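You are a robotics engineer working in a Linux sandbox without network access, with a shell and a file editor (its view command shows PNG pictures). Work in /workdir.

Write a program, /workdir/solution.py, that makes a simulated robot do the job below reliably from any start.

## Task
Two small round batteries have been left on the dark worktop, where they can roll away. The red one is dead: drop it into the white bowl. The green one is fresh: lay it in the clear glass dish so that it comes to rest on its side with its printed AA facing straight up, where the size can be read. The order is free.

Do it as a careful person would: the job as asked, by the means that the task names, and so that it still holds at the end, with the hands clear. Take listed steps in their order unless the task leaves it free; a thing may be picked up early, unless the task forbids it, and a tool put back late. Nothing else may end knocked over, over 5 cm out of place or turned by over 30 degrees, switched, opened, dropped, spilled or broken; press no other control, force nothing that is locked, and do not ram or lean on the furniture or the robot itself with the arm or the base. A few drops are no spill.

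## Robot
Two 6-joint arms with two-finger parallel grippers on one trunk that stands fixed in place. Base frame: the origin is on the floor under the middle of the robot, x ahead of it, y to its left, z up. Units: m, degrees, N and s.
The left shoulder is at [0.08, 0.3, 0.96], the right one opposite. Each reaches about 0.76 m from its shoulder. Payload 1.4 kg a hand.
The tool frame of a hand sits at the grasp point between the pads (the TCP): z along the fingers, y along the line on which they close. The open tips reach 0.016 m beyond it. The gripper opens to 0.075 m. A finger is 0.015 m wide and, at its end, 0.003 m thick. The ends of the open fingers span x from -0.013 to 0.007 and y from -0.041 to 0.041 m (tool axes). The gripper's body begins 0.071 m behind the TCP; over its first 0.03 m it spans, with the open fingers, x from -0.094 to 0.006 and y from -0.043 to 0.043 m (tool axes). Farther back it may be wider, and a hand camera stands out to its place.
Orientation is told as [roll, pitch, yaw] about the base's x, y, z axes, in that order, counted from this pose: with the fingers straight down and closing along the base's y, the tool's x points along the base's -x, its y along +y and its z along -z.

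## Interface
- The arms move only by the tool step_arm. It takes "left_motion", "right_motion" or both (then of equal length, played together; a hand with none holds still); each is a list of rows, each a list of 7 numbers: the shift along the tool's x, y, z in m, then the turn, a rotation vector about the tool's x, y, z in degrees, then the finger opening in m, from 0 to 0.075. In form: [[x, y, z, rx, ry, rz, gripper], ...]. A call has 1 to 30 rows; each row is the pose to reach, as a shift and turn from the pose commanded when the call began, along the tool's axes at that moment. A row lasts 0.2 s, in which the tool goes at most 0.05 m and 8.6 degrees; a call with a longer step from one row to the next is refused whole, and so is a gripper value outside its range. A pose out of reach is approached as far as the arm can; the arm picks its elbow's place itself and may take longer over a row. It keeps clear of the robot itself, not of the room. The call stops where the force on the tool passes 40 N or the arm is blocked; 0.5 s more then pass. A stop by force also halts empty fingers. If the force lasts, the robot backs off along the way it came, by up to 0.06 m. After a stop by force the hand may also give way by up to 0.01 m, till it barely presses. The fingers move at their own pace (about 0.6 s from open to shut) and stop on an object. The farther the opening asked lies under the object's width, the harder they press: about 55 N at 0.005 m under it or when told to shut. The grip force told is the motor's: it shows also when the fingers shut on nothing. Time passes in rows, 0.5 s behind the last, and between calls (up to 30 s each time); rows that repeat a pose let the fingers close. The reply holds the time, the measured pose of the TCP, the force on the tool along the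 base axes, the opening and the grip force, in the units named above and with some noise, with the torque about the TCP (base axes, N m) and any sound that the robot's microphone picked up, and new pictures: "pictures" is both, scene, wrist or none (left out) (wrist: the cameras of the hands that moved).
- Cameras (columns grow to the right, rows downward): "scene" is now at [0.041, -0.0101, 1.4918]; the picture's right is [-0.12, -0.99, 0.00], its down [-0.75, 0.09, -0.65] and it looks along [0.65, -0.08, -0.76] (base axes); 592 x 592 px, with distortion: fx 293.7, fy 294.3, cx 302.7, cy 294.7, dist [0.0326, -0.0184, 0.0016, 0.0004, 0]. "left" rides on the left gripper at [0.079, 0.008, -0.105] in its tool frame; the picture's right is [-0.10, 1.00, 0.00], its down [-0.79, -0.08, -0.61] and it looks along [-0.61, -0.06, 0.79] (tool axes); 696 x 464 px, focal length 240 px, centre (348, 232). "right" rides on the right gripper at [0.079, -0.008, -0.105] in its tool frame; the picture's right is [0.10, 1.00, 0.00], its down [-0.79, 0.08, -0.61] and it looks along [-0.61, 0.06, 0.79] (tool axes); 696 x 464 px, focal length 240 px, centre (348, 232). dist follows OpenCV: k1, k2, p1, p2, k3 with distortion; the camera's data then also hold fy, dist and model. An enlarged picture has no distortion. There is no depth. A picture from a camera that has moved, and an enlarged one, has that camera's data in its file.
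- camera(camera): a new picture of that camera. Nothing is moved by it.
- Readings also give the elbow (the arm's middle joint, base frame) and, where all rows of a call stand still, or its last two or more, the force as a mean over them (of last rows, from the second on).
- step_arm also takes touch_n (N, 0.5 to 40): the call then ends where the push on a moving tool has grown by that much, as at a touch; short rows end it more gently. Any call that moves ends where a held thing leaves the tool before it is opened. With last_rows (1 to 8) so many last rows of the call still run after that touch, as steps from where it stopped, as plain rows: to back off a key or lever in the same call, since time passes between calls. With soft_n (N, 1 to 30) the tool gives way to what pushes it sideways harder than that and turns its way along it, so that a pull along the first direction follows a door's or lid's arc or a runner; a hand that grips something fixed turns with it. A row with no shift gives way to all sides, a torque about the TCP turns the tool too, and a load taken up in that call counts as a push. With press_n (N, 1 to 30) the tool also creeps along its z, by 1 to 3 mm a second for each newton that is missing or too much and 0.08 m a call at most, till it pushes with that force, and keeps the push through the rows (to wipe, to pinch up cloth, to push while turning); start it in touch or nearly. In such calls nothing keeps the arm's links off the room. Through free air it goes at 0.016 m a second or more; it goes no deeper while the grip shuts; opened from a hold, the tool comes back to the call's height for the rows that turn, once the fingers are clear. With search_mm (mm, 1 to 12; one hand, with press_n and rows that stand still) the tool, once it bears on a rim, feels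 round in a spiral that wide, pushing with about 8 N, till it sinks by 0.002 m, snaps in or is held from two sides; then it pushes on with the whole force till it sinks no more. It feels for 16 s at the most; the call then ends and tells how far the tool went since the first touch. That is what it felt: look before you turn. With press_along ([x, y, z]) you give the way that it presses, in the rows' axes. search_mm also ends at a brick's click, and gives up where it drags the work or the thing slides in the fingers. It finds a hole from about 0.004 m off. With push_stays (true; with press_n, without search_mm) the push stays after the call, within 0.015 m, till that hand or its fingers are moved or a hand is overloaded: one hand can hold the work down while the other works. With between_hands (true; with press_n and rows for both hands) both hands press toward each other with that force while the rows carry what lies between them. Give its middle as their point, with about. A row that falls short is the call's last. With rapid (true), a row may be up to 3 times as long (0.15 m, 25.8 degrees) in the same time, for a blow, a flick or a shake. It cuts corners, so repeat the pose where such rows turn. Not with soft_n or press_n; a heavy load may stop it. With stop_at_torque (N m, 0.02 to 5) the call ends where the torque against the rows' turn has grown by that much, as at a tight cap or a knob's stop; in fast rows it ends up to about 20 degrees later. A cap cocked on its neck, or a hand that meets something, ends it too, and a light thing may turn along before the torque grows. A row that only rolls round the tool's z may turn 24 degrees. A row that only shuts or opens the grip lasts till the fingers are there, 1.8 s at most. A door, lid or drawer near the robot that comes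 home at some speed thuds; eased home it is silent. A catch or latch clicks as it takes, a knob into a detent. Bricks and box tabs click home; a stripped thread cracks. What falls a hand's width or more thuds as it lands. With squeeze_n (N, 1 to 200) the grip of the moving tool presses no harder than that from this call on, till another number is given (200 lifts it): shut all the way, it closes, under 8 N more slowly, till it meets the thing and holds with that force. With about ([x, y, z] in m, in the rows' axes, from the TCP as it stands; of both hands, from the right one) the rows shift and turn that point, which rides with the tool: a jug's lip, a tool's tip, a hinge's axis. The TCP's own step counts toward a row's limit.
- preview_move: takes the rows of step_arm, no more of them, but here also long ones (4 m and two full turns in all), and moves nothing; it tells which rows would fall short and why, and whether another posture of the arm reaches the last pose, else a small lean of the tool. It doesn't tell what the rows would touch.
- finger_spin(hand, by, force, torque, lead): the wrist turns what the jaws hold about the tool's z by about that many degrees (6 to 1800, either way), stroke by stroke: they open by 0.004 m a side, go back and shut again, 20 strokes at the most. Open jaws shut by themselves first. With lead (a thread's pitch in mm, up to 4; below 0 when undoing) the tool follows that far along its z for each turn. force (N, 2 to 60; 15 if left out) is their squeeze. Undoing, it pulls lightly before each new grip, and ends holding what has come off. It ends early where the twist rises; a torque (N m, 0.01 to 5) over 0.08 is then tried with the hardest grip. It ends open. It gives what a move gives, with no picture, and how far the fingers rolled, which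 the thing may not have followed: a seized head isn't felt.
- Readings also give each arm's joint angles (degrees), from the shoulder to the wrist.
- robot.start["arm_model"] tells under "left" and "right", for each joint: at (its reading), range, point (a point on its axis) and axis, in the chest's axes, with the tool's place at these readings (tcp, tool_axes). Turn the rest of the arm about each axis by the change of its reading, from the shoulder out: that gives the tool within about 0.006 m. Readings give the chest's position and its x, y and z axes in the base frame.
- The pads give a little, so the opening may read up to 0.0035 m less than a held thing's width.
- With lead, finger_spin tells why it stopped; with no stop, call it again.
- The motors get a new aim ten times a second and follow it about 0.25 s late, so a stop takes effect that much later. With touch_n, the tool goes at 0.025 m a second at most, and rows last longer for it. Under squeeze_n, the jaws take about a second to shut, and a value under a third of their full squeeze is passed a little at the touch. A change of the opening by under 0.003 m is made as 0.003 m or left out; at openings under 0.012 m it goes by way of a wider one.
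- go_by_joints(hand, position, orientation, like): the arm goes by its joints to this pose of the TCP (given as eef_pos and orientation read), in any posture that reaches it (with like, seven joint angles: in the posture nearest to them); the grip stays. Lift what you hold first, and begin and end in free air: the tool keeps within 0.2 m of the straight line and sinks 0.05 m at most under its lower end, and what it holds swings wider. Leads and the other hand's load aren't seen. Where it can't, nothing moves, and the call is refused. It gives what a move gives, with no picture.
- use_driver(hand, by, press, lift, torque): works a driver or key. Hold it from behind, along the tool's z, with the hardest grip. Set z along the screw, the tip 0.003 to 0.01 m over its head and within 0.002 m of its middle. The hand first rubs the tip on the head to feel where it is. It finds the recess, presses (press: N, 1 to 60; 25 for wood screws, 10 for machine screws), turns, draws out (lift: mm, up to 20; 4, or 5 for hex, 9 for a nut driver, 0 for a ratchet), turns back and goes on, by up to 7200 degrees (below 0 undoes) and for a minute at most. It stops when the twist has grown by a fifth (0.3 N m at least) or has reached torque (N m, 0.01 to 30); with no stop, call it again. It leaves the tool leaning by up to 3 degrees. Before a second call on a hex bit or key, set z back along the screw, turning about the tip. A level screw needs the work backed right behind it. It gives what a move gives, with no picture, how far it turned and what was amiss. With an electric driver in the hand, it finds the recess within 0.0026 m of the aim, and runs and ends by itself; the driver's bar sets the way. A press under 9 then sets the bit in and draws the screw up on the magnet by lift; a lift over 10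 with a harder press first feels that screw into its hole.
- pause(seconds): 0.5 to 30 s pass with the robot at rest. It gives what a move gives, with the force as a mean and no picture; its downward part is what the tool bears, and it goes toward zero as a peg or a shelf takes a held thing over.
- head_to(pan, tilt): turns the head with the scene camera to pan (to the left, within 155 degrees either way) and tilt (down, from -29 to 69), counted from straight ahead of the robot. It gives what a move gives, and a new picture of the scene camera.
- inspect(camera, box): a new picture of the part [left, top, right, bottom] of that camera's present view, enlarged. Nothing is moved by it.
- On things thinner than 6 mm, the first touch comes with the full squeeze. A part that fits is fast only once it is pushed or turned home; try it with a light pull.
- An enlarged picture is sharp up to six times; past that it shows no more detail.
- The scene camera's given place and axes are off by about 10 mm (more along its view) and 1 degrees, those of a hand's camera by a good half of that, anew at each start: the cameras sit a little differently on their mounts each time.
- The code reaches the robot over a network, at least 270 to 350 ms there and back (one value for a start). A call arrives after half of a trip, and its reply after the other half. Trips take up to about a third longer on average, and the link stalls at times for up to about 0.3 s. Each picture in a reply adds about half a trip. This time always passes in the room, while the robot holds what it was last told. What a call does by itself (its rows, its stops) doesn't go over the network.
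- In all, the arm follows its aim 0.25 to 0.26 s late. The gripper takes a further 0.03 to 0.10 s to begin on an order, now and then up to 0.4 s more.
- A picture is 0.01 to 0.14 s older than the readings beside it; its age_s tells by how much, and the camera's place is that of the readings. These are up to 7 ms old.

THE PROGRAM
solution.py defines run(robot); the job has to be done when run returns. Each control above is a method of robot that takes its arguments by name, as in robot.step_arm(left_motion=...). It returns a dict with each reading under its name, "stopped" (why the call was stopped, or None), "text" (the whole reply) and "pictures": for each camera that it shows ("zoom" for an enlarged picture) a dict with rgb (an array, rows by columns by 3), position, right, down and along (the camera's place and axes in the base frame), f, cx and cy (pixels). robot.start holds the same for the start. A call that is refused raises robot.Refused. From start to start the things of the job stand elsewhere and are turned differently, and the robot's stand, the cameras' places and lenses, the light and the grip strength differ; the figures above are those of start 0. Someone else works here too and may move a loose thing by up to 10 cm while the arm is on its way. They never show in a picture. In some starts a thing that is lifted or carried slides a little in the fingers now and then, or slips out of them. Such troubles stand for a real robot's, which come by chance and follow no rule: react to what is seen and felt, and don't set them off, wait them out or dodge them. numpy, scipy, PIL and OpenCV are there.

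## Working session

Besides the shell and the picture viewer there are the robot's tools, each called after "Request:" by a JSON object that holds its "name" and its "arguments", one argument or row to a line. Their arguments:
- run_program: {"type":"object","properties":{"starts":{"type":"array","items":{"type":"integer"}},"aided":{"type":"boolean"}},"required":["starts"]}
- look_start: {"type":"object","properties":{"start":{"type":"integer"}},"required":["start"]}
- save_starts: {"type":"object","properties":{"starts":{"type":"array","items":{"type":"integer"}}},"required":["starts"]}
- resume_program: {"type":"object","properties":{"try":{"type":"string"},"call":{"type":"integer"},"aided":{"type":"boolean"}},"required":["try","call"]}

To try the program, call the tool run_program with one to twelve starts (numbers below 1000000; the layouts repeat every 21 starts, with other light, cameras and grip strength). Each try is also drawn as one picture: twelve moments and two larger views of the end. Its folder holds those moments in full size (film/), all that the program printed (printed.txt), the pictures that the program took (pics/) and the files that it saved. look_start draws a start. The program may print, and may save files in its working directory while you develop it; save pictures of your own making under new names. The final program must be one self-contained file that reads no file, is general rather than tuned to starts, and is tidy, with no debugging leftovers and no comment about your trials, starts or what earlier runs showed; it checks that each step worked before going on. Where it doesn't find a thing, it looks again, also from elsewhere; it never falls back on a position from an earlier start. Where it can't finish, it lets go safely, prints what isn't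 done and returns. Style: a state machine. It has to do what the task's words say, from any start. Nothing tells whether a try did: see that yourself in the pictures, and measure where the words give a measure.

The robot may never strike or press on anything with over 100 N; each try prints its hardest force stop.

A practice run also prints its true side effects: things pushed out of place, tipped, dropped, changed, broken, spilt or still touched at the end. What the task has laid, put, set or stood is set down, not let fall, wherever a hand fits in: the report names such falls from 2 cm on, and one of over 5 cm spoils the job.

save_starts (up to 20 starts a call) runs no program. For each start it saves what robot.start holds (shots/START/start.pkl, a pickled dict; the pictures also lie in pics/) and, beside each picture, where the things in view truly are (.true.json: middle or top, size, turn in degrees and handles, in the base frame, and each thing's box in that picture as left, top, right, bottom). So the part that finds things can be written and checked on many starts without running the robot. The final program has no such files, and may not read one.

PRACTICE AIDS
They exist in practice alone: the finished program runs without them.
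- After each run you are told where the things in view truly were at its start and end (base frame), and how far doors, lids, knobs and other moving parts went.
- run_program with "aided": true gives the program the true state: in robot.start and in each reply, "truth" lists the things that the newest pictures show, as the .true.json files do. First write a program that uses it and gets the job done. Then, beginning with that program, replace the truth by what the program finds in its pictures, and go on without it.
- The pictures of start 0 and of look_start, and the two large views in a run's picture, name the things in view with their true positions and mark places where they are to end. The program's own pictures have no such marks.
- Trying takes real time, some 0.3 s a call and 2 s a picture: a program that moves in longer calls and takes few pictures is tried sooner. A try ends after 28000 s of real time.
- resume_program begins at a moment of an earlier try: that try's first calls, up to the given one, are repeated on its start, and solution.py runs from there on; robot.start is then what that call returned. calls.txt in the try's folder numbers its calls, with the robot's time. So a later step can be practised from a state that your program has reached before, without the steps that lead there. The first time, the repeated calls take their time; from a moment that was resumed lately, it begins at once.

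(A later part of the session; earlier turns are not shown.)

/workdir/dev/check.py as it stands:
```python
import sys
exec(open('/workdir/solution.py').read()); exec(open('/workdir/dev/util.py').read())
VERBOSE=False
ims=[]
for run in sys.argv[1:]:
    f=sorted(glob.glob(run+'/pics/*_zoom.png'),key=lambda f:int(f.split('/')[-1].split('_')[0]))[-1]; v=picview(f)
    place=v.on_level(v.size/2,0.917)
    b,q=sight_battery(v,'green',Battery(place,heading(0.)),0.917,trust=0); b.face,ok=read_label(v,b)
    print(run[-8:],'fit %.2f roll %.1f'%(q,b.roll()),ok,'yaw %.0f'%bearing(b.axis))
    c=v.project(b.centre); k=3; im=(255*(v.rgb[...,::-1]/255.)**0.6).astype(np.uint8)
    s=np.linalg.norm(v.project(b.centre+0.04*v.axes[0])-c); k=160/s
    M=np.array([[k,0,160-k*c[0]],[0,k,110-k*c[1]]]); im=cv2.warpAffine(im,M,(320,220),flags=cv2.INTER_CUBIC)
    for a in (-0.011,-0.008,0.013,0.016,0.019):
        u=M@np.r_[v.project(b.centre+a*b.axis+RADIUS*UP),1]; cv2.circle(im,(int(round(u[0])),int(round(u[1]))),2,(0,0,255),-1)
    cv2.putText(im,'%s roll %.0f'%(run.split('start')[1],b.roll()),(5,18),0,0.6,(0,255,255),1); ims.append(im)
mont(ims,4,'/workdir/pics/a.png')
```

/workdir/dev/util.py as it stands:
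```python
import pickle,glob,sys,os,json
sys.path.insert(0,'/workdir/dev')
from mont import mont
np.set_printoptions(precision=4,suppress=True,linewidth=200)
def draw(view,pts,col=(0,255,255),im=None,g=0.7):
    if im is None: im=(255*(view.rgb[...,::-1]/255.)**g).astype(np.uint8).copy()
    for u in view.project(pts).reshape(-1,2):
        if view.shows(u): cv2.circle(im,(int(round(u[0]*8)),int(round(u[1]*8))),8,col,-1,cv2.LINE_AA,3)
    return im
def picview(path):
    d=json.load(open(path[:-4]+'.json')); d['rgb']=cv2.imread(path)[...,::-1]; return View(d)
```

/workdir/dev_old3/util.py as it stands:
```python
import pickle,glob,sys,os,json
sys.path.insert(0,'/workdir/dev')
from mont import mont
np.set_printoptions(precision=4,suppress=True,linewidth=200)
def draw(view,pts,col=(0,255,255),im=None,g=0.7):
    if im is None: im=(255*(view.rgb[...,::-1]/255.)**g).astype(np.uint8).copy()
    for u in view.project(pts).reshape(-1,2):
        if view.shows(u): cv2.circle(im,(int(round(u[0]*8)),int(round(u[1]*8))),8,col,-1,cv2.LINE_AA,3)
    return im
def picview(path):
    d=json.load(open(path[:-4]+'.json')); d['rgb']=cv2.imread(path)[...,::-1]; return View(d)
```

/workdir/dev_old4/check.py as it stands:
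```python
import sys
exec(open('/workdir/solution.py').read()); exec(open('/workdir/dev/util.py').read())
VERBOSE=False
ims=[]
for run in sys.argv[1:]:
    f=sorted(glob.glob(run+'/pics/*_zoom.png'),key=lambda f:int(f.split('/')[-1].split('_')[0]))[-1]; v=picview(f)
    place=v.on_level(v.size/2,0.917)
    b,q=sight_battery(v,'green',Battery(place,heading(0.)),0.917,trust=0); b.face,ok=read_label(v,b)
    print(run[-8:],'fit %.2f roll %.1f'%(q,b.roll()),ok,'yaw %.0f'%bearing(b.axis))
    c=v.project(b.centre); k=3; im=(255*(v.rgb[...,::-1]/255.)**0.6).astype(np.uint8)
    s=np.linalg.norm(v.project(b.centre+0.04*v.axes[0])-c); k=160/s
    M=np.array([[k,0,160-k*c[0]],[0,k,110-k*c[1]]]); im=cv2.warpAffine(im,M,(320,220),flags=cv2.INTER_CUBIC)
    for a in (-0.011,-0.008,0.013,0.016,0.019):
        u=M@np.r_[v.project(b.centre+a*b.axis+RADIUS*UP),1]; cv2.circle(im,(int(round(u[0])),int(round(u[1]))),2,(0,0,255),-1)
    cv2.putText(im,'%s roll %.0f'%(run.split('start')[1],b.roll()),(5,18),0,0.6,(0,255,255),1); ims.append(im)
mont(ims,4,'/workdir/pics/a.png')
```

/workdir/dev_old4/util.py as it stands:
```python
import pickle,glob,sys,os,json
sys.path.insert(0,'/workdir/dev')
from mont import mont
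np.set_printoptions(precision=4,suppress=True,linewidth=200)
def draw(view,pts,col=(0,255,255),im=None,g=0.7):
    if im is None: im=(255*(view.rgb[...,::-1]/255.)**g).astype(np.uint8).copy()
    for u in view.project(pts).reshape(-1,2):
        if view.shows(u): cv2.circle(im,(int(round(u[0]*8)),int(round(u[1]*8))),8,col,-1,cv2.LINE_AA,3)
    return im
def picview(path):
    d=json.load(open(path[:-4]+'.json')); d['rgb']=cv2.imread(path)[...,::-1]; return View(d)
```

Request:
{"name": "run_program", "arguments": {
  "starts": [420,421,422,423,424,425,426,427,428,429,430,431]
}}

```text
start 420: the program ran to its end; ended at 246 s after 103 calls; force stops 0; side effects: none; picture: runs/027_start420/film.png
truly, at the start (base frame, m): aa battery middle [0.597, -0.011, 0.912], turned -85.0 degrees; glass dish top [0.539, -0.312, 0.91], turned 112.0 degrees; aa battery middle [0.443, 0.003, 0.912], turned -140.0 degrees; bowl top [0.485, 0.251, 0.912], turned -5.0 degrees; white breakfast bowl middle [0.485, 0.251, 0.936], turned -5.0 degrees; glass dish middle [0.539, -0.312, 0.928], turned 112.0 degrees; coffee tally sheet middle [0.56, -0.475, 0.905], its own corners [[0.421, -0.375, 0.905], [0.429, -0.585, 0.905], [0.699, -0.575, 0.905], [0.691, -0.365, 0.906]], 100% lying open; pen middle [0.578, -0.449, 0.909], turned -165.0 degrees; oven temperature dial middle [0.369, 0.63, 0.805], turned to -0.0 degrees (shut 0.0, open 260.0); mild coffee pod middle [0.667, -0.112, 0.922], turned 176.0 degrees; red onion middle [0.497, -0.667, 0.963], turned -50.0 degrees; drip grid middle [0.723, -0.275, 0.925], turned -90.0 degrees; cutlery drawer middle [0.618, -0.015, 0.792], slid to 0.0 (shut 0.0, open 0.44); mild coffee pod middle [0.666, -0.057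, 0.922], turned 178.0 degrees; red onion middle [0.464, -0.712, 0.947], turned 155.0 degrees
truly, at the end (base frame, m): aa battery middle [0.545, -0.306, 0.917], turned -91.0 degrees; glass dish top [0.539, -0.312, 0.91], turned 112.0 degrees; aa battery middle [0.481, 0.251, 0.919], turned -111.0 degrees; bowl top [0.485, 0.251, 0.912], turned -5.0 degrees; white breakfast bowl middle [0.485, 0.251, 0.936], turned -5.0 degrees; red onion middle [0.497, -0.667, 0.963], turned -50.0 degrees; glass dish middle [0.539, -0.312, 0.928], turned 112.0 degrees; coffee tally sheet middle [0.56, -0.475, 0.905], its own corners [[0.421, -0.375, 0.905], [0.429, -0.585, 0.905], [0.699, -0.575, 0.905], [0.691, -0.365, 0.906]], 100% lying open; oven temperature dial middle [0.369, 0.63, 0.805], turned to -0.0 degrees (shut 0.0, open 260.0); red onion middle [0.464, -0.712, 0.947], turned 155.0 degrees; pen middle [0.578, -0.449, 0.909], turned -165.0 degrees; red onion middle [0.463, -0.759, 0.986], turned -152.0 degrees; yellow onion middle [0.564, -0.669, 0.946], turned -81.0 degrees; red onion middle [0.525, -0.708, 0.938], turned -7.0 degrees; red onion middle [0.526, -0.744, 0.985], turned 141.0 degrees; yellow onion middle [0.442, -0.79, 0.939], turned -176.0 degrees
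truly, parts that move: oven temperature dial turns from 0 (shut) to 260 (open) degrees: -0 at the start, -0 to -0 on the way, -0 at the end; cutlery drawer slides from 0 (shut) to 440 (open) mm: 0 at the start, 0 to 0 on the way, 0 at the end; pod chamber lid turns from 0 (shut) to 85 (open) degrees: -0 at the start, -0 to -0 on the way, -0 at the end; small cup key slides from 0 (shut) to 3 (open) mm: -0 at the start, -0 to -0 on the way, -0 at the end; large cup key slides from 0 (shut) to 3 (open) mm: -0 at the start, -0 to -0 on the way, -0 at the end; pan drawer slides from 0 (shut) to 440 (open) mm: 0 at the start, 0 to 0 on the way, 0 at the end

start 421: the program ran to its end; ended at 245 s after 105 calls; force stops 0; side effects: none; picture: runs/027_start421/film.png
truly, at the start (base frame, m): aa battery middle [0.506, -0.115, 0.912], turned -100.0 degrees; glass dish top [0.487, -0.312, 0.91], turned -150.0 degrees; aa battery middle [0.572, -0.066, 0.912], turned 132.0 degrees; bowl top [0.446, 0.198, 0.912], turned 147.0 degrees; glass dish middle [0.487, -0.312, 0.928], turned -150.0 degrees; oven temperature dial middle [0.369, 0.53, 0.805], turned to -0.0 degrees (shut 0.0, open 260.0); white breakfast bowl middle [0.446, 0.198, 0.936], turned 147.0 degrees; mild coffee pod middle [0.667, -0.212, 0.922], turned 176.0 degrees; cutlery drawer middle [0.618, -0.115, 0.792], slid to 0.0 (shut 0.0, open 0.44); pen middle [0.578, -0.549, 0.909], turned -165.0 degrees; coffee tally sheet middle [0.56, -0.575, 0.905], its own corners [[0.421, -0.475, 0.905], [0.429, -0.685, 0.905], [0.699, -0.675, 0.905], [0.691, -0.465, 0.906]], 100% lying open; mild coffee pod middle [0.666, -0.157, 0.922], turned 178.0 degrees; drip grid middle [0.723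, -0.375, 0.925], turned -90.0 degrees; long coffee pod middle [0.724, -0.212, 0.922], turned 178.0 degrees; long coffee pod middle [0.725, -0.158, 0.922], turned -177.0 degrees
truly, at the end (base frame, m): aa battery middle [0.488, -0.318, 0.917], turned -93.0 degrees; glass dish top [0.487, -0.312, 0.91], turned -150.0 degrees; aa battery middle [0.449, 0.202, 0.919], turned 170.0 degrees; bowl top [0.446, 0.198, 0.912], turned 147.0 degrees; glass dish middle [0.487, -0.312, 0.928], turned -150.0 degrees; oven temperature dial middle [0.369, 0.53, 0.805], turned to -0.0 degrees (shut 0.0, open 260.0); coffee tally sheet middle [0.56, -0.575, 0.905], its own corners [[0.421, -0.475, 0.905], [0.429, -0.685, 0.905], [0.699, -0.675, 0.905], [0.691, -0.465, 0.906]], 100% lying open; white breakfast bowl middle [0.446, 0.198, 0.936], turned 147.0 degrees; pen middle [0.578, -0.549, 0.909], turned -165.0 degrees; red onion middle [0.497, -0.767, 0.963], turned -50.0 degrees; yellow onion middle [0.564, -0.769, 0.946], turned -81.0 degrees
truly, parts that move: oven temperature dial turns from 0 (shut) to 260 (open) degrees: -0 at the start, -0 to -0 on the way, -0 at the end; cutlery drawer slides from 0 (shut) to 440 (open) mm: 0 at the start, 0 to 0 on the way, 0 at the end; pod chamber lid turns from 0 (shut) to 85 (open) degrees: -0 at the start, -0 to -0 on the way, -0 at the end; small cup key slides from 0 (shut) to 3 (open) mm: -0 at the start, -0 to -0 on the way, -0 at the end; pan drawer slides from 0 (shut) to 440 (open) mm: 0 at the start, 0 to 0 on the way, 0 at the end

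start 422: the program ran to its end; ended at 423 s after 192 calls; force stops 0; side effects: none; picture: runs/027_start422/film.png
truly, at the start (base frame, m): aa battery middle [0.412, 0.035, 0.912], turned -164.0 degrees; glass dish top [0.479, -0.196, 0.91], turned 81.0 degrees; aa battery middle [0.469, 0.132, 0.912], turned 50.0 degrees; bowl top [0.629, 0.217, 0.912], turned -96.0 degrees; glass dish middle [0.479, -0.196, 0.928], turned 81.0 degrees; coffee tally sheet middle [0.56, -0.425, 0.905], its own corners [[0.421, -0.325, 0.905], [0.429, -0.535, 0.905], [0.699, -0.525, 0.905], [0.691, -0.315, 0.906]], 100% lying open; pen middle [0.578, -0.399, 0.909], turned -165.0 degrees; white breakfast bowl middle [0.629, 0.217, 0.936], turned -96.0 degrees; red onion middle [0.497, -0.617, 0.963], turned -50.0 degrees; oven temperature dial middle [0.369, 0.68, 0.805], turned to -0.0 degrees (shut 0.0, open 260.0); red onion middle [0.464, -0.662, 0.947], turned 155.0 degrees; yellow onion middle [0.564, -0.619, 0.946], turned -81.0 degrees; cutlery drawer middle [0.618, 0.035, 0.792], slid to 0.0 (shut 0.0, open 0.44); red onion middle [0.525, -0.658, 0.938], turned -7.0 degrees; drip grid middle [0.723, -0.225, 0.925], turned -90.0 degrees; snack bar middle [0.445, -0.62, 0.629], turned -88.0 degrees
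truly, at the end (base frame, m): aa battery middle [0.461, -0.2, 0.917], turned 92.0 degrees; glass dish top [0.479, -0.196, 0.91], turned 81.0 degrees; aa battery middle [0.635, 0.212, 0.919], turned 167.0 degrees; bowl top [0.629, 0.217, 0.912], turned -96.0 degrees; red onion middle [0.497, -0.617, 0.963], turned -50.0 degrees; red onion middle [0.464, -0.662, 0.947], turned 155.0 degrees; red onion middle [0.463, -0.709, 0.986], turned -152.0 degrees; coffee tally sheet middle [0.56, -0.425, 0.905], its own corners [[0.421, -0.325, 0.905], [0.429, -0.535, 0.905], [0.699, -0.525, 0.905], [0.691, -0.315, 0.906]], 100% lying open; red onion middle [0.525, -0.658, 0.938], turned -7.0 degrees; red onion middle [0.526, -0.694, 0.985], turned 141.0 degrees; yellow onion middle [0.442, -0.74, 0.939], turned -176.0 degrees; yellow onion middle [0.564, -0.619, 0.946], turned -81.0 degrees; red onion middle [0.498, -0.709, 0.937], turned -118.0 degrees; pen middle [0.578, -0.399, 0.909], turned -165.0 degrees; red onion middle [0.413, -0.789, 0.947], turned -106.0 degrees; glass dish middle [0.479, -0.196, 0.928], turned 81.0 degrees
truly, parts that move: oven temperature dial turns from 0 (shut) to 260 (open) degrees: -0 at the start, -0 to -0 on the way, -0 at the end; cutlery drawer slides from 0 (shut) to 440 (open) mm: 0 at the start, 0 to 0 on the way, 0 at the end; pod chamber lid turns from 0 (shut) to 85 (open) degrees: -0 at the start, -0 to -0 on the way, -0 at the end; large cup key slides from 0 (shut) to 3 (open) mm: -0 at the start, -0 to -0 on the way, -0 at the end; small cup key slides from 0 (shut) to 3 (open) mm: -0 at the start, -0 to -0 on the way, -0 at the end; pan drawer slides from 0 (shut) to 440 (open) mm: 0 at the start, 0 to 0 on the way, 0 at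 the end

start 423: the program ran to its end; ended at 368 s after 159 calls; force stops 0; side effects: none; picture: runs/027_start423/film.png
truly, at the start (base frame, m): aa battery middle [0.439, 0.058, 0.912], turned 58.0 degrees; glass dish top [0.486, -0.189, 0.91], turned 147.0 degrees; aa battery middle [0.603, 0.15, 0.912], turned -36.0 degrees; bowl top [0.516, 0.284, 0.912], turned 140.0 degrees; glass dish middle [0.486, -0.189, 0.928], turned 147.0 degrees; white breakfast bowl middle [0.516, 0.284, 0.936], turned 140.0 degrees; coffee tally sheet middle [0.56, -0.425, 0.905], its own corners [[0.421, -0.325, 0.905], [0.429, -0.535, 0.905], [0.699, -0.525, 0.905], [0.691, -0.315, 0.906]], 100% lying open; pen middle [0.578, -0.399, 0.909], turned -165.0 degrees; red onion middle [0.497, -0.617, 0.963], turned -50.0 degrees; red onion middle [0.464, -0.662, 0.947], turned 155.0 degrees; yellow onion middle [0.564, -0.619, 0.946], turned -81.0 degrees; cutlery drawer middle [0.618, 0.035, 0.792], slid to 0.0 (shut 0.0, open 0.44); red onion middle [0.525, -0.658, 0.938], turned -7.0 degrees; drip grid middle [0.723, -0.225, 0.925], turned -90.0 degrees; mild coffee pod middle [0.667, -0.062, 0.922], turned 176.0 degrees; snack bar middle [0.445, -0.62, 0.629], turned -88.0 degrees
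truly, at the end (base frame, m): aa battery middle [0.488, -0.185, 0.917], turned 107.0 degrees; glass dish top [0.486, -0.189, 0.91], turned 147.0 degrees; aa battery middle [0.506, 0.292, 0.919], turned -2.0 degrees; bowl top [0.516, 0.284, 0.912], turned 140.0 degrees; red onion middle [0.497, -0.617, 0.963], turned -50.0 degrees; red onion middle [0.464, -0.662, 0.947], turned 155.0 degrees; white breakfast bowl middle [0.516, 0.284, 0.936], turned 140.0 degrees; red onion middle [0.463, -0.709, 0.986], turned -152.0 degrees; coffee tally sheet middle [0.56, -0.425, 0.905], its own corners [[0.421, -0.325, 0.905], [0.429, -0.535, 0.905], [0.699, -0.525, 0.905], [0.691, -0.315, 0.906]], 100% lying open; pen middle [0.578, -0.399, 0.909], turned -165.0 degrees; glass dish middle [0.486, -0.189, 0.928], turned 147.0 degrees; red onion middle [0.525, -0.658, 0.938], turned -7.0 degrees; yellow onion middle [0.564, -0.619, 0.946], turned -81.0 degrees; red onion middle [0.526, -0.694, 0.985], turned 141.0 degrees; oven temperature dial middle [0.369, 0.68, 0.805], turned to -0.0 degrees (shut 0.0, open 260.0); yellow onion middle [0.442, -0.74, 0.939], turned -176.0 degrees
truly, parts that move: cutlery drawer slides from 0 (shut) to 440 (open) mm: 0 at the start, 0 to 0 on the way, 0 at the end; pod chamber lid turns from 0 (shut) to 85 (open) degrees: -0 at the start, -0 to -0 on the way, -0 at the end; large cup key slides from 0 (shut) to 3 (open) mm: -0 at the start, -0 to -0 on the way, -0 at the end; oven temperature dial turns from 0 (shut) to 260 (open) degrees: -0 at the start, -0 to -0 on the way, -0 at the end; pan drawer slides from 0 (shut) to 440 (open) mm: 0 at the start, 0 to 0 on the way, 0 at the end; small cup key slides from 0 (shut) to 3 (open) mm: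 -0 at the start, -0 to -0 on the way, -0 at the end

start 424: the program ran to its end; ended at 301 s after 132 calls; force stops 0; side effects: none; picture: runs/027_start424/film.png
truly, at the start (base frame, m): aa battery middle [0.506, -0.014, 0.912], turned -177.0 degrees; glass dish top [0.434, -0.17, 0.91], turned -90.0 degrees; aa battery middle [0.449, 0.086, 0.912], turned -165.0 degrees; bowl top [0.598, 0.124, 0.912], turned -84.0 degrees; glass dish middle [0.434, -0.17, 0.928], turned -90.0 degrees; coffee tally sheet middle [0.56, -0.475, 0.905], its own corners [[0.421, -0.375, 0.905], [0.429, -0.585, 0.905], [0.699, -0.575, 0.905], [0.691, -0.365, 0.906]], 100% lying open; pen middle [0.578, -0.449, 0.909], turned -165.0 degrees; white breakfast bowl middle [0.598, 0.124, 0.936], turned -84.0 degrees; oven temperature dial middle [0.369, 0.63, 0.805], turned to -0.0 degrees (shut 0.0, open 260.0); red onion middle [0.497, -0.667, 0.963], turned -50.0 degrees; red onion middle [0.464, -0.712, 0.947], turned 155.0 degrees; yellow onion middle [0.564, -0.669, 0.946], turned -81.0 degrees; red onion middle [0.525, -0.708, 0.938], turned -7.0 degrees; snack bar middle [0.445, -0.67, 0.629], turned -88.0 degrees; snack bar middle [0.445, -0.669, 0.609], turned -90.0 degrees; red onion middle [0.463, -0.759, 0.986], turned -152.0 degrees
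truly, at the end (base frame, m): aa battery middle [0.417, -0.17, 0.917], turned -89.0 degrees; glass dish top [0.434, -0.17, 0.91], turned -90.0 degrees; aa battery middle [0.596, 0.122, 0.919], turned 166.0 degrees; bowl top [0.598, 0.124, 0.912], turned -84.0 degrees; red onion middle [0.497, -0.667, 0.963], turned -50.0 degrees; coffee tally sheet middle [0.56, -0.475, 0.905], its own corners [[0.421, -0.375, 0.905], [0.429, -0.585, 0.905], [0.699, -0.575, 0.905], [0.691, -0.365, 0.906]], 100% lying open; red onion middle [0.464, -0.712, 0.947], turned 155.0 degrees; pen middle [0.578, -0.449, 0.909], turned -165.0 degrees; oven temperature dial middle [0.369, 0.63, 0.805], turned to -0.0 degrees (shut 0.0, open 260.0); glass dish middle [0.434, -0.17, 0.928], turned -90.0 degrees; yellow onion middle [0.564, -0.669, 0.946], turned -81.0 degrees; red onion middle [0.525, -0.708, 0.938], turned -7.0 degrees; red onion middle [0.526, -0.744, 0.985], turned 141.0 degrees; yellow onion middle [0.442, -0.79, 0.939], turned -176.0 degrees; red onion middle [0.498, -0.759, 0.937], turned -118.0 degrees; red onion middle [0.59, -0.739, 0.986], turned -103.0 degrees
truly, parts that move: oven temperature dial turns from 0 (shut) to 260 (open) degrees: -0 at the start, -0 to -0 on the way, -0 at the end; pod chamber lid turns from 0 (shut) to 85 (open) degrees: -0 at the start, -0 to -0 on the way, -0 at the end; small cup key slides from 0 (shut) to 3 (open) mm: -0 at the start, -0 to -0 on the way, -0 at the end; large cup key slides from 0 (shut) to 3 (open) mm: -0 at the start, -0 to -0 on the way, -0 at the end; cutlery drawer slides from 0 (shut) to 440 (open) mm: 0 at the start, 0 to 0 on the way, 0 at the end; pan drawer slides from 0 (shut) to 440 (open) mm: 0 at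 the start, 0 to 0 on the way, 0 at the end

start 425: the program ran to its end; ended at 1128 s after 490 calls; force stops 0; side effects: none; picture: runs/027_start425/film.png
truly, at the start (base frame, m): aa battery middle [0.52, 0.069, 0.912], turned 97.0 degrees; glass dish top [0.391, -0.175, 0.91], turned 136.0 degrees; aa battery middle [0.427, 0.06, 0.912], turned -165.0 degrees; bowl top [0.357, 0.184, 0.912], turned -3.0 degrees; white breakfast bowl middle [0.357, 0.184, 0.936], turned -3.0 degrees; red onion middle [0.447, -0.617, 0.963], turned -50.0 degrees; red onion middle [0.414, -0.662, 0.947], turned 155.0 degrees; red onion middle [0.413, -0.709, 0.986], turned -152.0 degrees; coffee tally sheet middle [0.51, -0.425, 0.905], its own corners [[0.371, -0.325, 0.905], [0.379, -0.535, 0.905], [0.649, -0.525, 0.905], [0.641, -0.315, 0.906]], 100% lying open; red onion middle [0.475, -0.658, 0.938], turned -7.0 degrees; yellow onion middle [0.392, -0.74, 0.939], turned -176.0 degrees; yellow onion middle [0.514, -0.619, 0.946], turned -81.0 degrees; pen middle [0.528, -0.399, 0.909], turned -165.0 degrees; red onion middle [0.476, -0.694, 0.985], turned 141.0 degrees; red onion middle [0.448, -0.709, 0.937], turned -118.0 degrees; glass dish middle [0.391, -0.175, 0.928], turned 136.0 degrees
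truly, at the end (base frame, m): aa battery middle [0.393, -0.176, 0.917], turned 110.0 degrees; glass dish top [0.391, -0.175, 0.91], turned 136.0 degrees; aa battery middle [0.353, 0.187, 0.919], turned 166.0 degrees; bowl top [0.357, 0.184, 0.912], turned -3.0 degrees; red onion middle [0.447, -0.617, 0.963], turned -50.0 degrees; red onion middle [0.414, -0.662, 0.947], turned 155.0 degrees; red onion middle [0.413, -0.709, 0.986], turned -152.0 degrees; coffee tally sheet middle [0.51, -0.425, 0.905], its own corners [[0.371, -0.325, 0.905], [0.379, -0.535, 0.905], [0.649, -0.525, 0.905], [0.641, -0.315, 0.906]], 100% lying open; red onion middle [0.475, -0.658, 0.938], turned -7.0 degrees; red onion middle [0.476, -0.694, 0.985], turned 141.0 degrees; yellow onion middle [0.514, -0.619, 0.946], turned -81.0 degrees; white breakfast bowl middle [0.357, 0.184, 0.936], turned -3.0 degrees; yellow onion middle [0.392, -0.74, 0.939], turned -176.0 degrees; pen middle [0.528, -0.399, 0.909], turned -165.0 degrees; oven temperature dial middle [0.319, 0.68, 0.805], turned to -0.0 degrees (shut 0.0, open 260.0); red onion middle [0.448, -0.709, 0.937], turned -118.0 degrees
truly, parts that move: pod chamber lid turns from 0 (shut) to 85 (open) degrees: -0 at the start, -0 to -0 on the way, -0 at the end; oven temperature dial turns from 0 (shut) to 260 (open) degrees: -0 at the start, -0 to -0 on the way, -0 at the end; large cup key slides from 0 (shut) to 3 (open) mm: -0 at the start, -0 to -0 on the way, -0 at the end; small cup key slides from 0 (shut) to 3 (open) mm: -0 at the start, -0 to -0 on the way, -0 at the end; cutlery drawer slides from 0 (shut) to 440 (open) mm: 0 at the start, 0 to 0 on the way, 0 at the end; pan drawer slides from 0 (shut) to 440 (open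) mm: 0 at the start, 0 to 0 on the way, 0 at the end

start 426: the program ran to its end; ended at 287 s after 137 calls; force stops 0; side effects: none; picture: runs/027_start426/film.png
truly, at the start (base frame, m): aa battery middle [0.474, -0.017, 0.912], turned 111.0 degrees; glass dish top [0.425, -0.242, 0.91], turned -66.0 degrees; aa battery middle [0.576, 0.039, 0.912], turned -120.0 degrees; bowl top [0.468, 0.178, 0.912], turned -60.0 degrees; white breakfast bowl middle [0.468, 0.178, 0.936], turned -60.0 degrees; red onion middle [0.447, -0.667, 0.963], turned -50.0 degrees; coffee tally sheet middle [0.51, -0.475, 0.905], its own corners [[0.371, -0.375, 0.905], [0.379, -0.585, 0.905], [0.649, -0.575, 0.905], [0.641, -0.365, 0.906]], 100% lying open; glass dish middle [0.425, -0.242, 0.928], turned -66.0 degrees; red onion middle [0.414, -0.712, 0.947], turned 155.0 degrees; pen middle [0.528, -0.449, 0.909], turned -165.0 degrees; red onion middle [0.413, -0.759, 0.986], turned -152.0 degrees; red onion middle [0.475, -0.708, 0.938], turned -7.0 degrees; yellow onion middle [0.514, -0.669, 0.946], turned -81.0 degrees; red onion middle [0.476, -0.744, 0.985], turned 141.0 degrees; yellow onion middle [0.392, -0.79, 0.939], turned -176.0 degrees; red onion middle [0.448, -0.759, 0.937], turned -118.0 degrees
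truly, at the end (base frame, m): aa battery middle [0.446, -0.245, 0.917], turned 91.0 degrees; glass dish top [0.425, -0.242, 0.91], turned -66.0 degrees; aa battery middle [0.465, 0.181, 0.919], turned -135.0 degrees; bowl top [0.468, 0.178, 0.912], turned -60.0 degrees; red onion middle [0.447, -0.667, 0.963], turned -50.0 degrees; coffee tally sheet middle [0.51, -0.475, 0.905], its own corners [[0.371, -0.375, 0.905], [0.379, -0.585, 0.905], [0.649, -0.575, 0.905], [0.641, -0.365, 0.906]], 100% lying open; pen middle [0.528, -0.449, 0.909], turned -165.0 degrees; glass dish middle [0.425, -0.242, 0.928], turned -66.0 degrees; red onion middle [0.414, -0.712, 0.947], turned 155.0 degrees; red onion middle [0.413, -0.759, 0.986], turned -152.0 degrees; oven temperature dial middle [0.319, 0.63, 0.805], turned to -0.0 degrees (shut 0.0, open 260.0); yellow onion middle [0.514, -0.669, 0.946], turned -81.0 degrees; red onion middle [0.475, -0.708, 0.938], turned -7.0 degrees; red onion middle [0.476, -0.744, 0.985], turned 141.0 degrees; white breakfast bowl middle [0.468, 0.178, 0.936], turned -60.0 degrees; yellow onion middle [0.392, -0.79, 0.939], turned -176.0 degrees
truly, parts that move: oven temperature dial turns from 0 (shut) to 260 (open) degrees: -0 at the start, -0 to -0 on the way, -0 at the end; pod chamber lid turns from 0 (shut) to 85 (open) degrees: -0 at the start, -0 to -0 on the way, -0 at the end; small cup key slides from 0 (shut) to 3 (open) mm: -0 at the start, -0 to -0 on the way, -0 at the end; cutlery drawer slides from 0 (shut) to 440 (open) mm: 0 at the start, 0 to 0 on the way, 0 at the end

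start 427: the program ran to its end; ended at 201 s after 92 calls; force stops 0; side effects: none; picture: runs/027_start427/film.png
truly, at the start (base frame, m): aa battery middle [0.443, 0.059, 0.912], turned -74.0 degrees; glass dish top [0.449, -0.135, 0.91], turned 30.0 degrees; aa battery middle [0.553, 0.098, 0.912], turned -38.0 degrees; bowl top [0.467, 0.279, 0.912], turned 97.0 degrees; white breakfast bowl middle [0.467, 0.279, 0.936], turned 97.0 degrees; glass dish middle [0.449, -0.135, 0.928], turned 30.0 degrees; coffee tally sheet middle [0.56, -0.425, 0.905], its own corners [[0.421, -0.325, 0.905], [0.429, -0.535, 0.905], [0.699, -0.525, 0.905], [0.691, -0.315, 0.906]], 100% lying open; pen middle [0.578, -0.399, 0.909], turned -165.0 degrees; red onion middle [0.497, -0.617, 0.963], turned -50.0 degrees; cutlery drawer middle [0.618, 0.035, 0.792], slid to 0.0 (shut 0.0, open 0.44); yellow onion middle [0.564, -0.619, 0.946], turned -81.0 degrees; drip grid middle [0.723, -0.225, 0.925], turned -90.0 degrees; mild coffee pod middle [0.667, -0.062, 0.922], turned 176.0 degrees; snack bar middle [0.445, -0.62, 0.629], turned -88.0 degrees; snack bar middle [0.445, -0.619, 0.609], turned -90.0 degrees; mild coffee pod middle [0.666, -0.007, 0.922], turned 178.0 degrees
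truly, at the end (base frame, m): aa battery middle [0.429, -0.137, 0.917], turned -95.0 degrees; glass dish top [0.449, -0.135, 0.91], turned 30.0 degrees; aa battery middle [0.467, 0.273, 0.919], turned -1.0 degrees; bowl top [0.467, 0.279, 0.912], turned 98.0 degrees; red onion middle [0.497, -0.617, 0.963], turned -50.0 degrees; white breakfast bowl middle [0.467, 0.279, 0.936], turned 98.0 degrees; red onion middle [0.464, -0.662, 0.947], turned 155.0 degrees; red onion middle [0.463, -0.709, 0.986], turned -152.0 degrees; yellow onion middle [0.442, -0.74, 0.939], turned -176.0 degrees; red onion middle [0.525, -0.658, 0.938], turned -7.0 degrees; red onion middle [0.526, -0.694, 0.985], turned 141.0 degrees; coffee tally sheet middle [0.56, -0.425, 0.905], its own corners [[0.421, -0.325, 0.905], [0.429, -0.535, 0.905], [0.699, -0.525, 0.905], [0.691, -0.315, 0.906]], 100% lying open; yellow onion middle [0.564, -0.619, 0.946], turned -81.0 degrees; red onion middle [0.498, -0.709, 0.937], turned -118.0 degrees; red onion middle [0.413, -0.789, 0.947], turned -106.0 degrees; pen middle [0.578, -0.399, 0.909], turned -165.0 degrees
truly, parts that move: cutlery drawer slides from 0 (shut) to 440 (open) mm: 0 at the start, 0 to 0 on the way, 0 at the end; pod chamber lid turns from 0 (shut) to 85 (open) degrees: -0 at the start, -0 to -0 on the way, -0 at the end; large cup key slides from 0 (shut) to 3 (open) mm: -0 at the start, -0 to -0 on the way, -0 at the end; small cup key slides from 0 (shut) to 3 (open) mm: -0 at the start, -0 to -0 on the way, -0 at the end; oven temperature dial turns from 0 (shut) to 260 (open) degrees: -0 at the start, -0 to -0 on the way, -0 at the end; pan drawer slides from 0 (shut) to 440 (open) mm: 0 at the start, 0 to 0 on the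 way, 0 at the end

start 428: the program ran to its end; ended at 326 s after 152 calls; force stops 0; side effects: none; picture: runs/027_start428/film.png
truly, at the start (base frame, m): aa battery middle [0.545, 0.012, 0.912], turned 155.0 degrees; glass dish top [0.431, -0.216, 0.91], turned -25.0 degrees; aa battery middle [0.471, -0.004, 0.912], turned 130.0 degrees; bowl top [0.391, 0.125, 0.912], turned 96.0 degrees; white breakfast bowl middle [0.391, 0.125, 0.936], turned 96.0 degrees; coffee tally sheet middle [0.51, -0.525, 0.905], its own corners [[0.371, -0.425, 0.905], [0.379, -0.635, 0.905], [0.649, -0.625, 0.905], [0.641, -0.415, 0.906]], 100% lying open; pen middle [0.528, -0.499, 0.909], turned -165.0 degrees; red onion middle [0.447, -0.717, 0.963], turned -50.0 degrees; glass dish middle [0.431, -0.216, 0.928], turned -25.0 degrees; red onion middle [0.414, -0.762, 0.947], turned 155.0 degrees; oven temperature dial middle [0.319, 0.58, 0.805], turned to -0.0 degrees (shut 0.0, open 260.0); yellow onion middle [0.514, -0.719, 0.946], turned -81.0 degrees; red onion middle [0.413, -0.809, 0.986], turned -152.0 degrees; red onion middle [0.475, -0.758, 0.938], turned -7.0 degrees; red onion middle [0.476, -0.794, 0.985], turned 141.0 degrees; red onion middle [0.448, -0.809, 0.937], turned -118.0 degrees
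truly, at the end (base frame, m): aa battery middle [0.445, -0.216, 0.917], turned 91.0 degrees; glass dish top [0.431, -0.216, 0.91], turned -25.0 degrees; aa battery middle [0.383, 0.128, 0.919], turned 134.0 degrees; bowl top [0.391, 0.125, 0.912], turned 96.0 degrees; oven temperature dial middle [0.319, 0.58, 0.805], turned to -0.0 degrees (shut 0.0, open 260.0); coffee tally sheet middle [0.51, -0.525, 0.905], its own corners [[0.371, -0.425, 0.905], [0.379, -0.635, 0.905], [0.649, -0.625, 0.905], [0.641, -0.415, 0.906]], 100% lying open; pen middle [0.528, -0.499, 0.909], turned -165.0 degrees; glass dish middle [0.431, -0.216, 0.928], turned -25.0 degrees; red onion middle [0.447, -0.717, 0.963], turned -50.0 degrees; red onion middle [0.414, -0.762, 0.947], turned 155.0 degrees; white breakfast bowl middle [0.391, 0.125, 0.936], turned 96.0 degrees; yellow onion middle [0.514, -0.719, 0.946], turned -81.0 degrees; red onion middle [0.413, -0.809, 0.986], turned -152.0 degrees; red onion middle [0.476, -0.794, 0.985], turned 141.0 degrees; pod chamber lid middle [0.679, -0.325, 1.132], turned to -0.0 degrees (shut 0.0, open 85.0); yellow onion middle [0.392, -0.84, 0.939], turned -176.0 degrees
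truly, parts that move: oven temperature dial turns from 0 (shut) to 260 (open) degrees: -0 at the start, -0 to -0 on the way, -0 at the end; pod chamber lid turns from 0 (shut) to 85 (open) degrees: -0 at the start, -0 to -0 on the way, -0 at the end; small cup key slides from 0 (shut) to 3 (open) mm: -0 at the start, -0 to -0 on the way, -0 at the end; cutlery drawer slides from 0 (shut) to 440 (open) mm: 0 at the start, 0 to 0 on the way, 0 at the end

start 429: the program ran to its end; ended at 289 s after 130 calls; force stops 0; side effects: none; picture: runs/027_start429/film.png
truly, at the start (base frame, m): aa battery middle [0.463, 0.005, 0.912], turned -35.0 degrees; glass dish top [0.483, -0.25, 0.91], turned 150.0 degrees; aa battery middle [0.586, -0.009, 0.912], turned 119.0 degrees; bowl top [0.483, 0.195, 0.912], turned 145.0 degrees; glass dish middle [0.483, -0.25, 0.928], turned 150.0 degrees; white breakfast bowl middle [0.483, 0.195, 0.936], turned 145.0 degrees; oven temperature dial middle [0.369, 0.63, 0.805], turned to -0.0 degrees (shut 0.0, open 260.0); coffee tally sheet middle [0.56, -0.475, 0.905], its own corners [[0.421, -0.375, 0.905], [0.429, -0.585, 0.905], [0.699, -0.575, 0.905], [0.691, -0.365, 0.906]], 100% lying open; pen middle [0.578, -0.449, 0.909], turned -165.0 degrees; mild coffee pod middle [0.667, -0.112, 0.922], turned 176.0 degrees; cutlery drawer middle [0.618, -0.015, 0.792], slid to 0.0 (shut 0.0, open 0.44); mild coffee pod middle [0.666, -0.057, 0.922], turned 178.0 degrees; drip grid middle [0.723, -0.275, 0.925], turned -90.0 degrees; long coffee pod middle [0.724, -0.112, 0.922], turned 178.0 degrees
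truly, at the end (base frame, m): aa battery middle [0.481, -0.245, 0.917], turned -91.0 degrees; glass dish top [0.483, -0.25, 0.91], turned 150.0 degrees; aa battery middle [0.476, 0.194, 0.919], turned 166.0 degrees; bowl top [0.483, 0.195, 0.912], turned 145.0 degrees; glass dish middle [0.483, -0.25, 0.928], turned 150.0 degrees; red onion middle [0.497, -0.667, 0.963], turned -50.0 degrees; oven temperature dial middle [0.369, 0.63, 0.805], turned to -0.0 degrees (shut 0.0, open 260.0); coffee tally sheet middle [0.56, -0.475, 0.905], its own corners [[0.421, -0.375, 0.905], [0.429, -0.585, 0.905], [0.699, -0.575, 0.905], [0.691, -0.365, 0.906]], 100% lying open; red onion middle [0.464, -0.712, 0.947], turned 155.0 degrees; pen middle [0.578, -0.449, 0.909], turned -165.0 degrees; red onion middle [0.463, -0.759, 0.986], turned -152.0 degrees; white breakfast bowl middle [0.483, 0.195, 0.936], turned 145.0 degrees; yellow onion middle [0.564, -0.669, 0.946], turned -81.0 degrees; red onion middle [0.525, -0.708, 0.938], turned -7.0 degrees; red onion middle [0.526, -0.744, 0.985], turned 141.0 degrees; red onion middle [0.498, -0.759, 0.937], turned -118.0 degrees
truly, parts that move: oven temperature dial turns from 0 (shut) to 260 (open) degrees: -0 at the start, -0 to -0 on the way, -0 at the end; cutlery drawer slides from 0 (shut) to 440 (open) mm: 0 at the start, 0 to 0 on the way, 0 at the end; pod chamber lid turns from 0 (shut) to 85 (open) degrees: -0 at the start, -0 to -0 on the way, -0 at the end; small cup key slides from 0 (shut) to 3 (open) mm: -0 at the start, -0 to -0 on the way, -0 at the end; pan drawer slides from 0 (shut) to 440 (open) mm: 0 at the start, 0 to 0 on the way, 0 at the end

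start 430: the program ran to its end; ended at 243 s after 115 calls; force stops 0; side effects: none; picture: runs/027_start430/film.png
truly, at the start (base frame, m): aa battery middle [0.508, 0.073, 0.912], turned -75.0 degrees; glass dish top [0.4, -0.182, 0.91], turned 41.0 degrees; aa battery middle [0.363, 0.184, 0.912], turned 178.0 degrees; bowl top [0.484, 0.265, 0.912], turned 82.0 degrees; white breakfast bowl middle [0.484, 0.265, 0.936], turned 82.0 degrees; red onion middle [0.447, -0.617, 0.963], turned -50.0 degrees; red onion middle [0.414, -0.662, 0.947], turned 155.0 degrees; coffee tally sheet middle [0.51, -0.425, 0.905], its own corners [[0.371, -0.325, 0.905], [0.379, -0.535, 0.905], [0.649, -0.525, 0.905], [0.641, -0.315, 0.906]], 100% lying open; red onion middle [0.413, -0.709, 0.986], turned -152.0 degrees; pen middle [0.528, -0.399, 0.909], turned -165.0 degrees; yellow onion middle [0.514, -0.619, 0.946], turned -81.0 degrees; glass dish middle [0.4, -0.182, 0.928], turned 41.0 degrees; yellow onion middle [0.392, -0.74, 0.939], turned -176.0 degrees; red onion middle [0.476, -0.694, 0.985], turned 141.0 degrees; red onion middle [0.448, -0.709, 0.937], turned -118.0 degrees; red onion middle [0.363, -0.789, 0.947], turned -106.0 degrees
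truly, at the end (base frame, m): aa battery middle [0.38, -0.167, 0.917], turned -89.0 degrees; glass dish top [0.4, -0.182, 0.91], turned 41.0 degrees; aa battery middle [0.478, 0.259, 0.919], turned 179.0 degrees; bowl top [0.484, 0.265, 0.912], turned 82.0 degrees; red onion middle [0.447, -0.617, 0.963], turned -50.0 degrees; red onion middle [0.414, -0.662, 0.947], turned 155.0 degrees; coffee tally sheet middle [0.51, -0.425, 0.905], its own corners [[0.371, -0.325, 0.905], [0.379, -0.535, 0.905], [0.649, -0.525, 0.905], [0.641, -0.315, 0.906]], 100% lying open; red onion middle [0.413, -0.709, 0.986], turned -152.0 degrees; pen middle [0.528, -0.399, 0.909], turned -165.0 degrees; glass dish middle [0.4, -0.182, 0.928], turned 41.0 degrees; white breakfast bowl middle [0.484, 0.265, 0.936], turned 82.0 degrees; red onion middle [0.475, -0.658, 0.938], turned -7.0 degrees; yellow onion middle [0.514, -0.619, 0.946], turned -81.0 degrees; red onion middle [0.476, -0.694, 0.985], turned 141.0 degrees; yellow onion middle [0.392, -0.74, 0.939], turned -176.0 degrees; red onion middle [0.448, -0.709, 0.937], turned -118.0 degrees
truly, parts that move: pod chamber lid turns from 0 (shut) to 85 (open) degrees: -0 at the start, -0 to -0 on the way, -0 at the end; large cup key slides from 0 (shut) to 3 (open) mm: -0 at the start, -0 to -0 on the way, -0 at the end; small cup key slides from 0 (shut) to 3 (open) mm: -0 at the start, -0 to -0 on the way, -0 at the end; oven temperature dial turns from 0 (shut) to 260 (open) degrees: -0 at the start, -0 to -0 on the way, -0 at the end; cutlery drawer slides from 0 (shut) to 440 (open) mm: 0 at the start, 0 to 0 on the way, 0 at the end

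start 431: the program ran to its end; ended at 282 s after 135 calls; force stops 0; side effects: none; picture: runs/027_start431/film.png
truly, at the start (base frame, m): aa battery middle [0.521, 0.112, 0.912], turned 157.0 degrees; glass dish top [0.383, -0.165, 0.91], turned -161.0 degrees; aa battery middle [0.545, 0.17, 0.912], turned -49.0 degrees; bowl top [0.372, 0.228, 0.912], turned 150.0 degrees; white breakfast bowl middle [0.372, 0.228, 0.936], turned 150.0 degrees; red onion middle [0.447, -0.617, 0.963], turned -50.0 degrees; red onion middle [0.414, -0.662, 0.947], turned 155.0 degrees; coffee tally sheet middle [0.51, -0.425, 0.905], its own corners [[0.371, -0.325, 0.905], [0.379, -0.535, 0.905], [0.649, -0.525, 0.905], [0.641, -0.315, 0.906]], 100% lying open; red onion middle [0.413, -0.709, 0.986], turned -152.0 degrees; red onion middle [0.475, -0.658, 0.938], turned -7.0 degrees; pen middle [0.528, -0.399, 0.909], turned -165.0 degrees; yellow onion middle [0.514, -0.619, 0.946], turned -81.0 degrees; yellow onion middle [0.392, -0.74, 0.939], turned -176.0 degrees; red onion middle [0.476, -0.694, 0.985], turned 141.0 degrees; red onion middle [0.448, -0.709, 0.937], turned -118.0 degrees; glass dish middle [0.383, -0.165, 0.928], turned -161.0 degrees
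truly, at the end (base frame, m): aa battery middle [0.394, -0.184, 0.917], turned 31.0 degrees; glass dish top [0.383, -0.165, 0.91], turned -161.0 degrees; aa battery middle [0.37, 0.232, 0.919], turned -15.0 degrees; bowl top [0.372, 0.228, 0.912], turned 150.0 degrees; red onion middle [0.447, -0.617, 0.963], turned -50.0 degrees; red onion middle [0.414, -0.662, 0.947], turned 155.0 degrees; white breakfast bowl middle [0.372, 0.228, 0.936], turned 150.0 degrees; coffee tally sheet middle [0.51, -0.425, 0.905], its own corners [[0.371, -0.325, 0.905], [0.379, -0.535, 0.905], [0.649, -0.525, 0.905], [0.641, -0.315, 0.906]], 100% lying open; red onion middle [0.413, -0.709, 0.986], turned -152.0 degrees; pen middle [0.528, -0.399, 0.909], turned -165.0 degrees; yellow onion middle [0.514, -0.619, 0.946], turned -81.0 degrees; red onion middle [0.475, -0.658, 0.938], turned -7.0 degrees; red onion middle [0.476, -0.694, 0.985], turned 141.0 degrees; yellow onion middle [0.392, -0.74, 0.939], turned -176.0 degrees; red onion middle [0.448, -0.709, 0.937], turned -118.0 degrees; glass dish middle [0.383, -0.165, 0.928], turned -161.0 degrees
truly, parts that move: pod chamber lid turns from 0 (shut) to 85 (open) degrees: -0 at the start, -0 to -0 on the way, -0 at the end; oven temperature dial turns from 0 (shut) to 260 (open) degrees: -0 at the start, -0 to -0 on the way, -0 at the end; large cup key slides from 0 (shut) to 3 (open) mm: -0 at the start, -0 to -0 on the way, -0 at the end; small cup key slides from 0 (shut) to 3 (open) mm: -0 at the start, -0 to -0 on the way, -0 at the end; cutlery drawer slides from 0 (shut) to 440 (open) mm: 0 at the start, 0 to 0 on the way, 0 at the end
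```

```bash
cd /workdir; cp solution.py /tmp/final_v4.py; python3 dev/check.py runs/027_*; for r in runs/027_*; do echo $r $(grep -c go_by_joints $r/calls.txt) $(grep -c head_to $r/calls.txt) $(cat $r/printed.txt); done
```

```text
start420 fit 0.89 roll -7.3 True yaw -90
start421 fit 0.88 roll 5.9 True yaw -93
start422 fit 0.84 roll 5.3 True yaw 93
start423 fit 0.84 roll 5.2 True yaw 107
start424 fit 0.84 roll 4.0 True yaw -88
start425 fit 1.00 roll -6.6 True yaw 111
start426 fit 0.71 roll -7.3 True yaw 91
start427 fit 0.79 roll 6.8 True yaw -93
start428 fit 0.93 roll 3.2 True yaw 90
start429 fit 0.91 roll 5.5 True yaw -90
start430 fit 0.98 roll 7.7 True yaw -89
start431 fit 0.86 roll 5.7 True yaw 29
runs/027_start420 0 4
runs/027_start421 0 4
runs/027_start422 0 7
runs/027_start423 0 7
runs/027_start424 0 4
runs/027_start425 3 23
runs/027_start426 0 4
runs/027_start427 0 4
runs/027_start428 0 5
runs/027_start429 0 5
runs/027_start430 0 6
runs/027_start431 0 4
```

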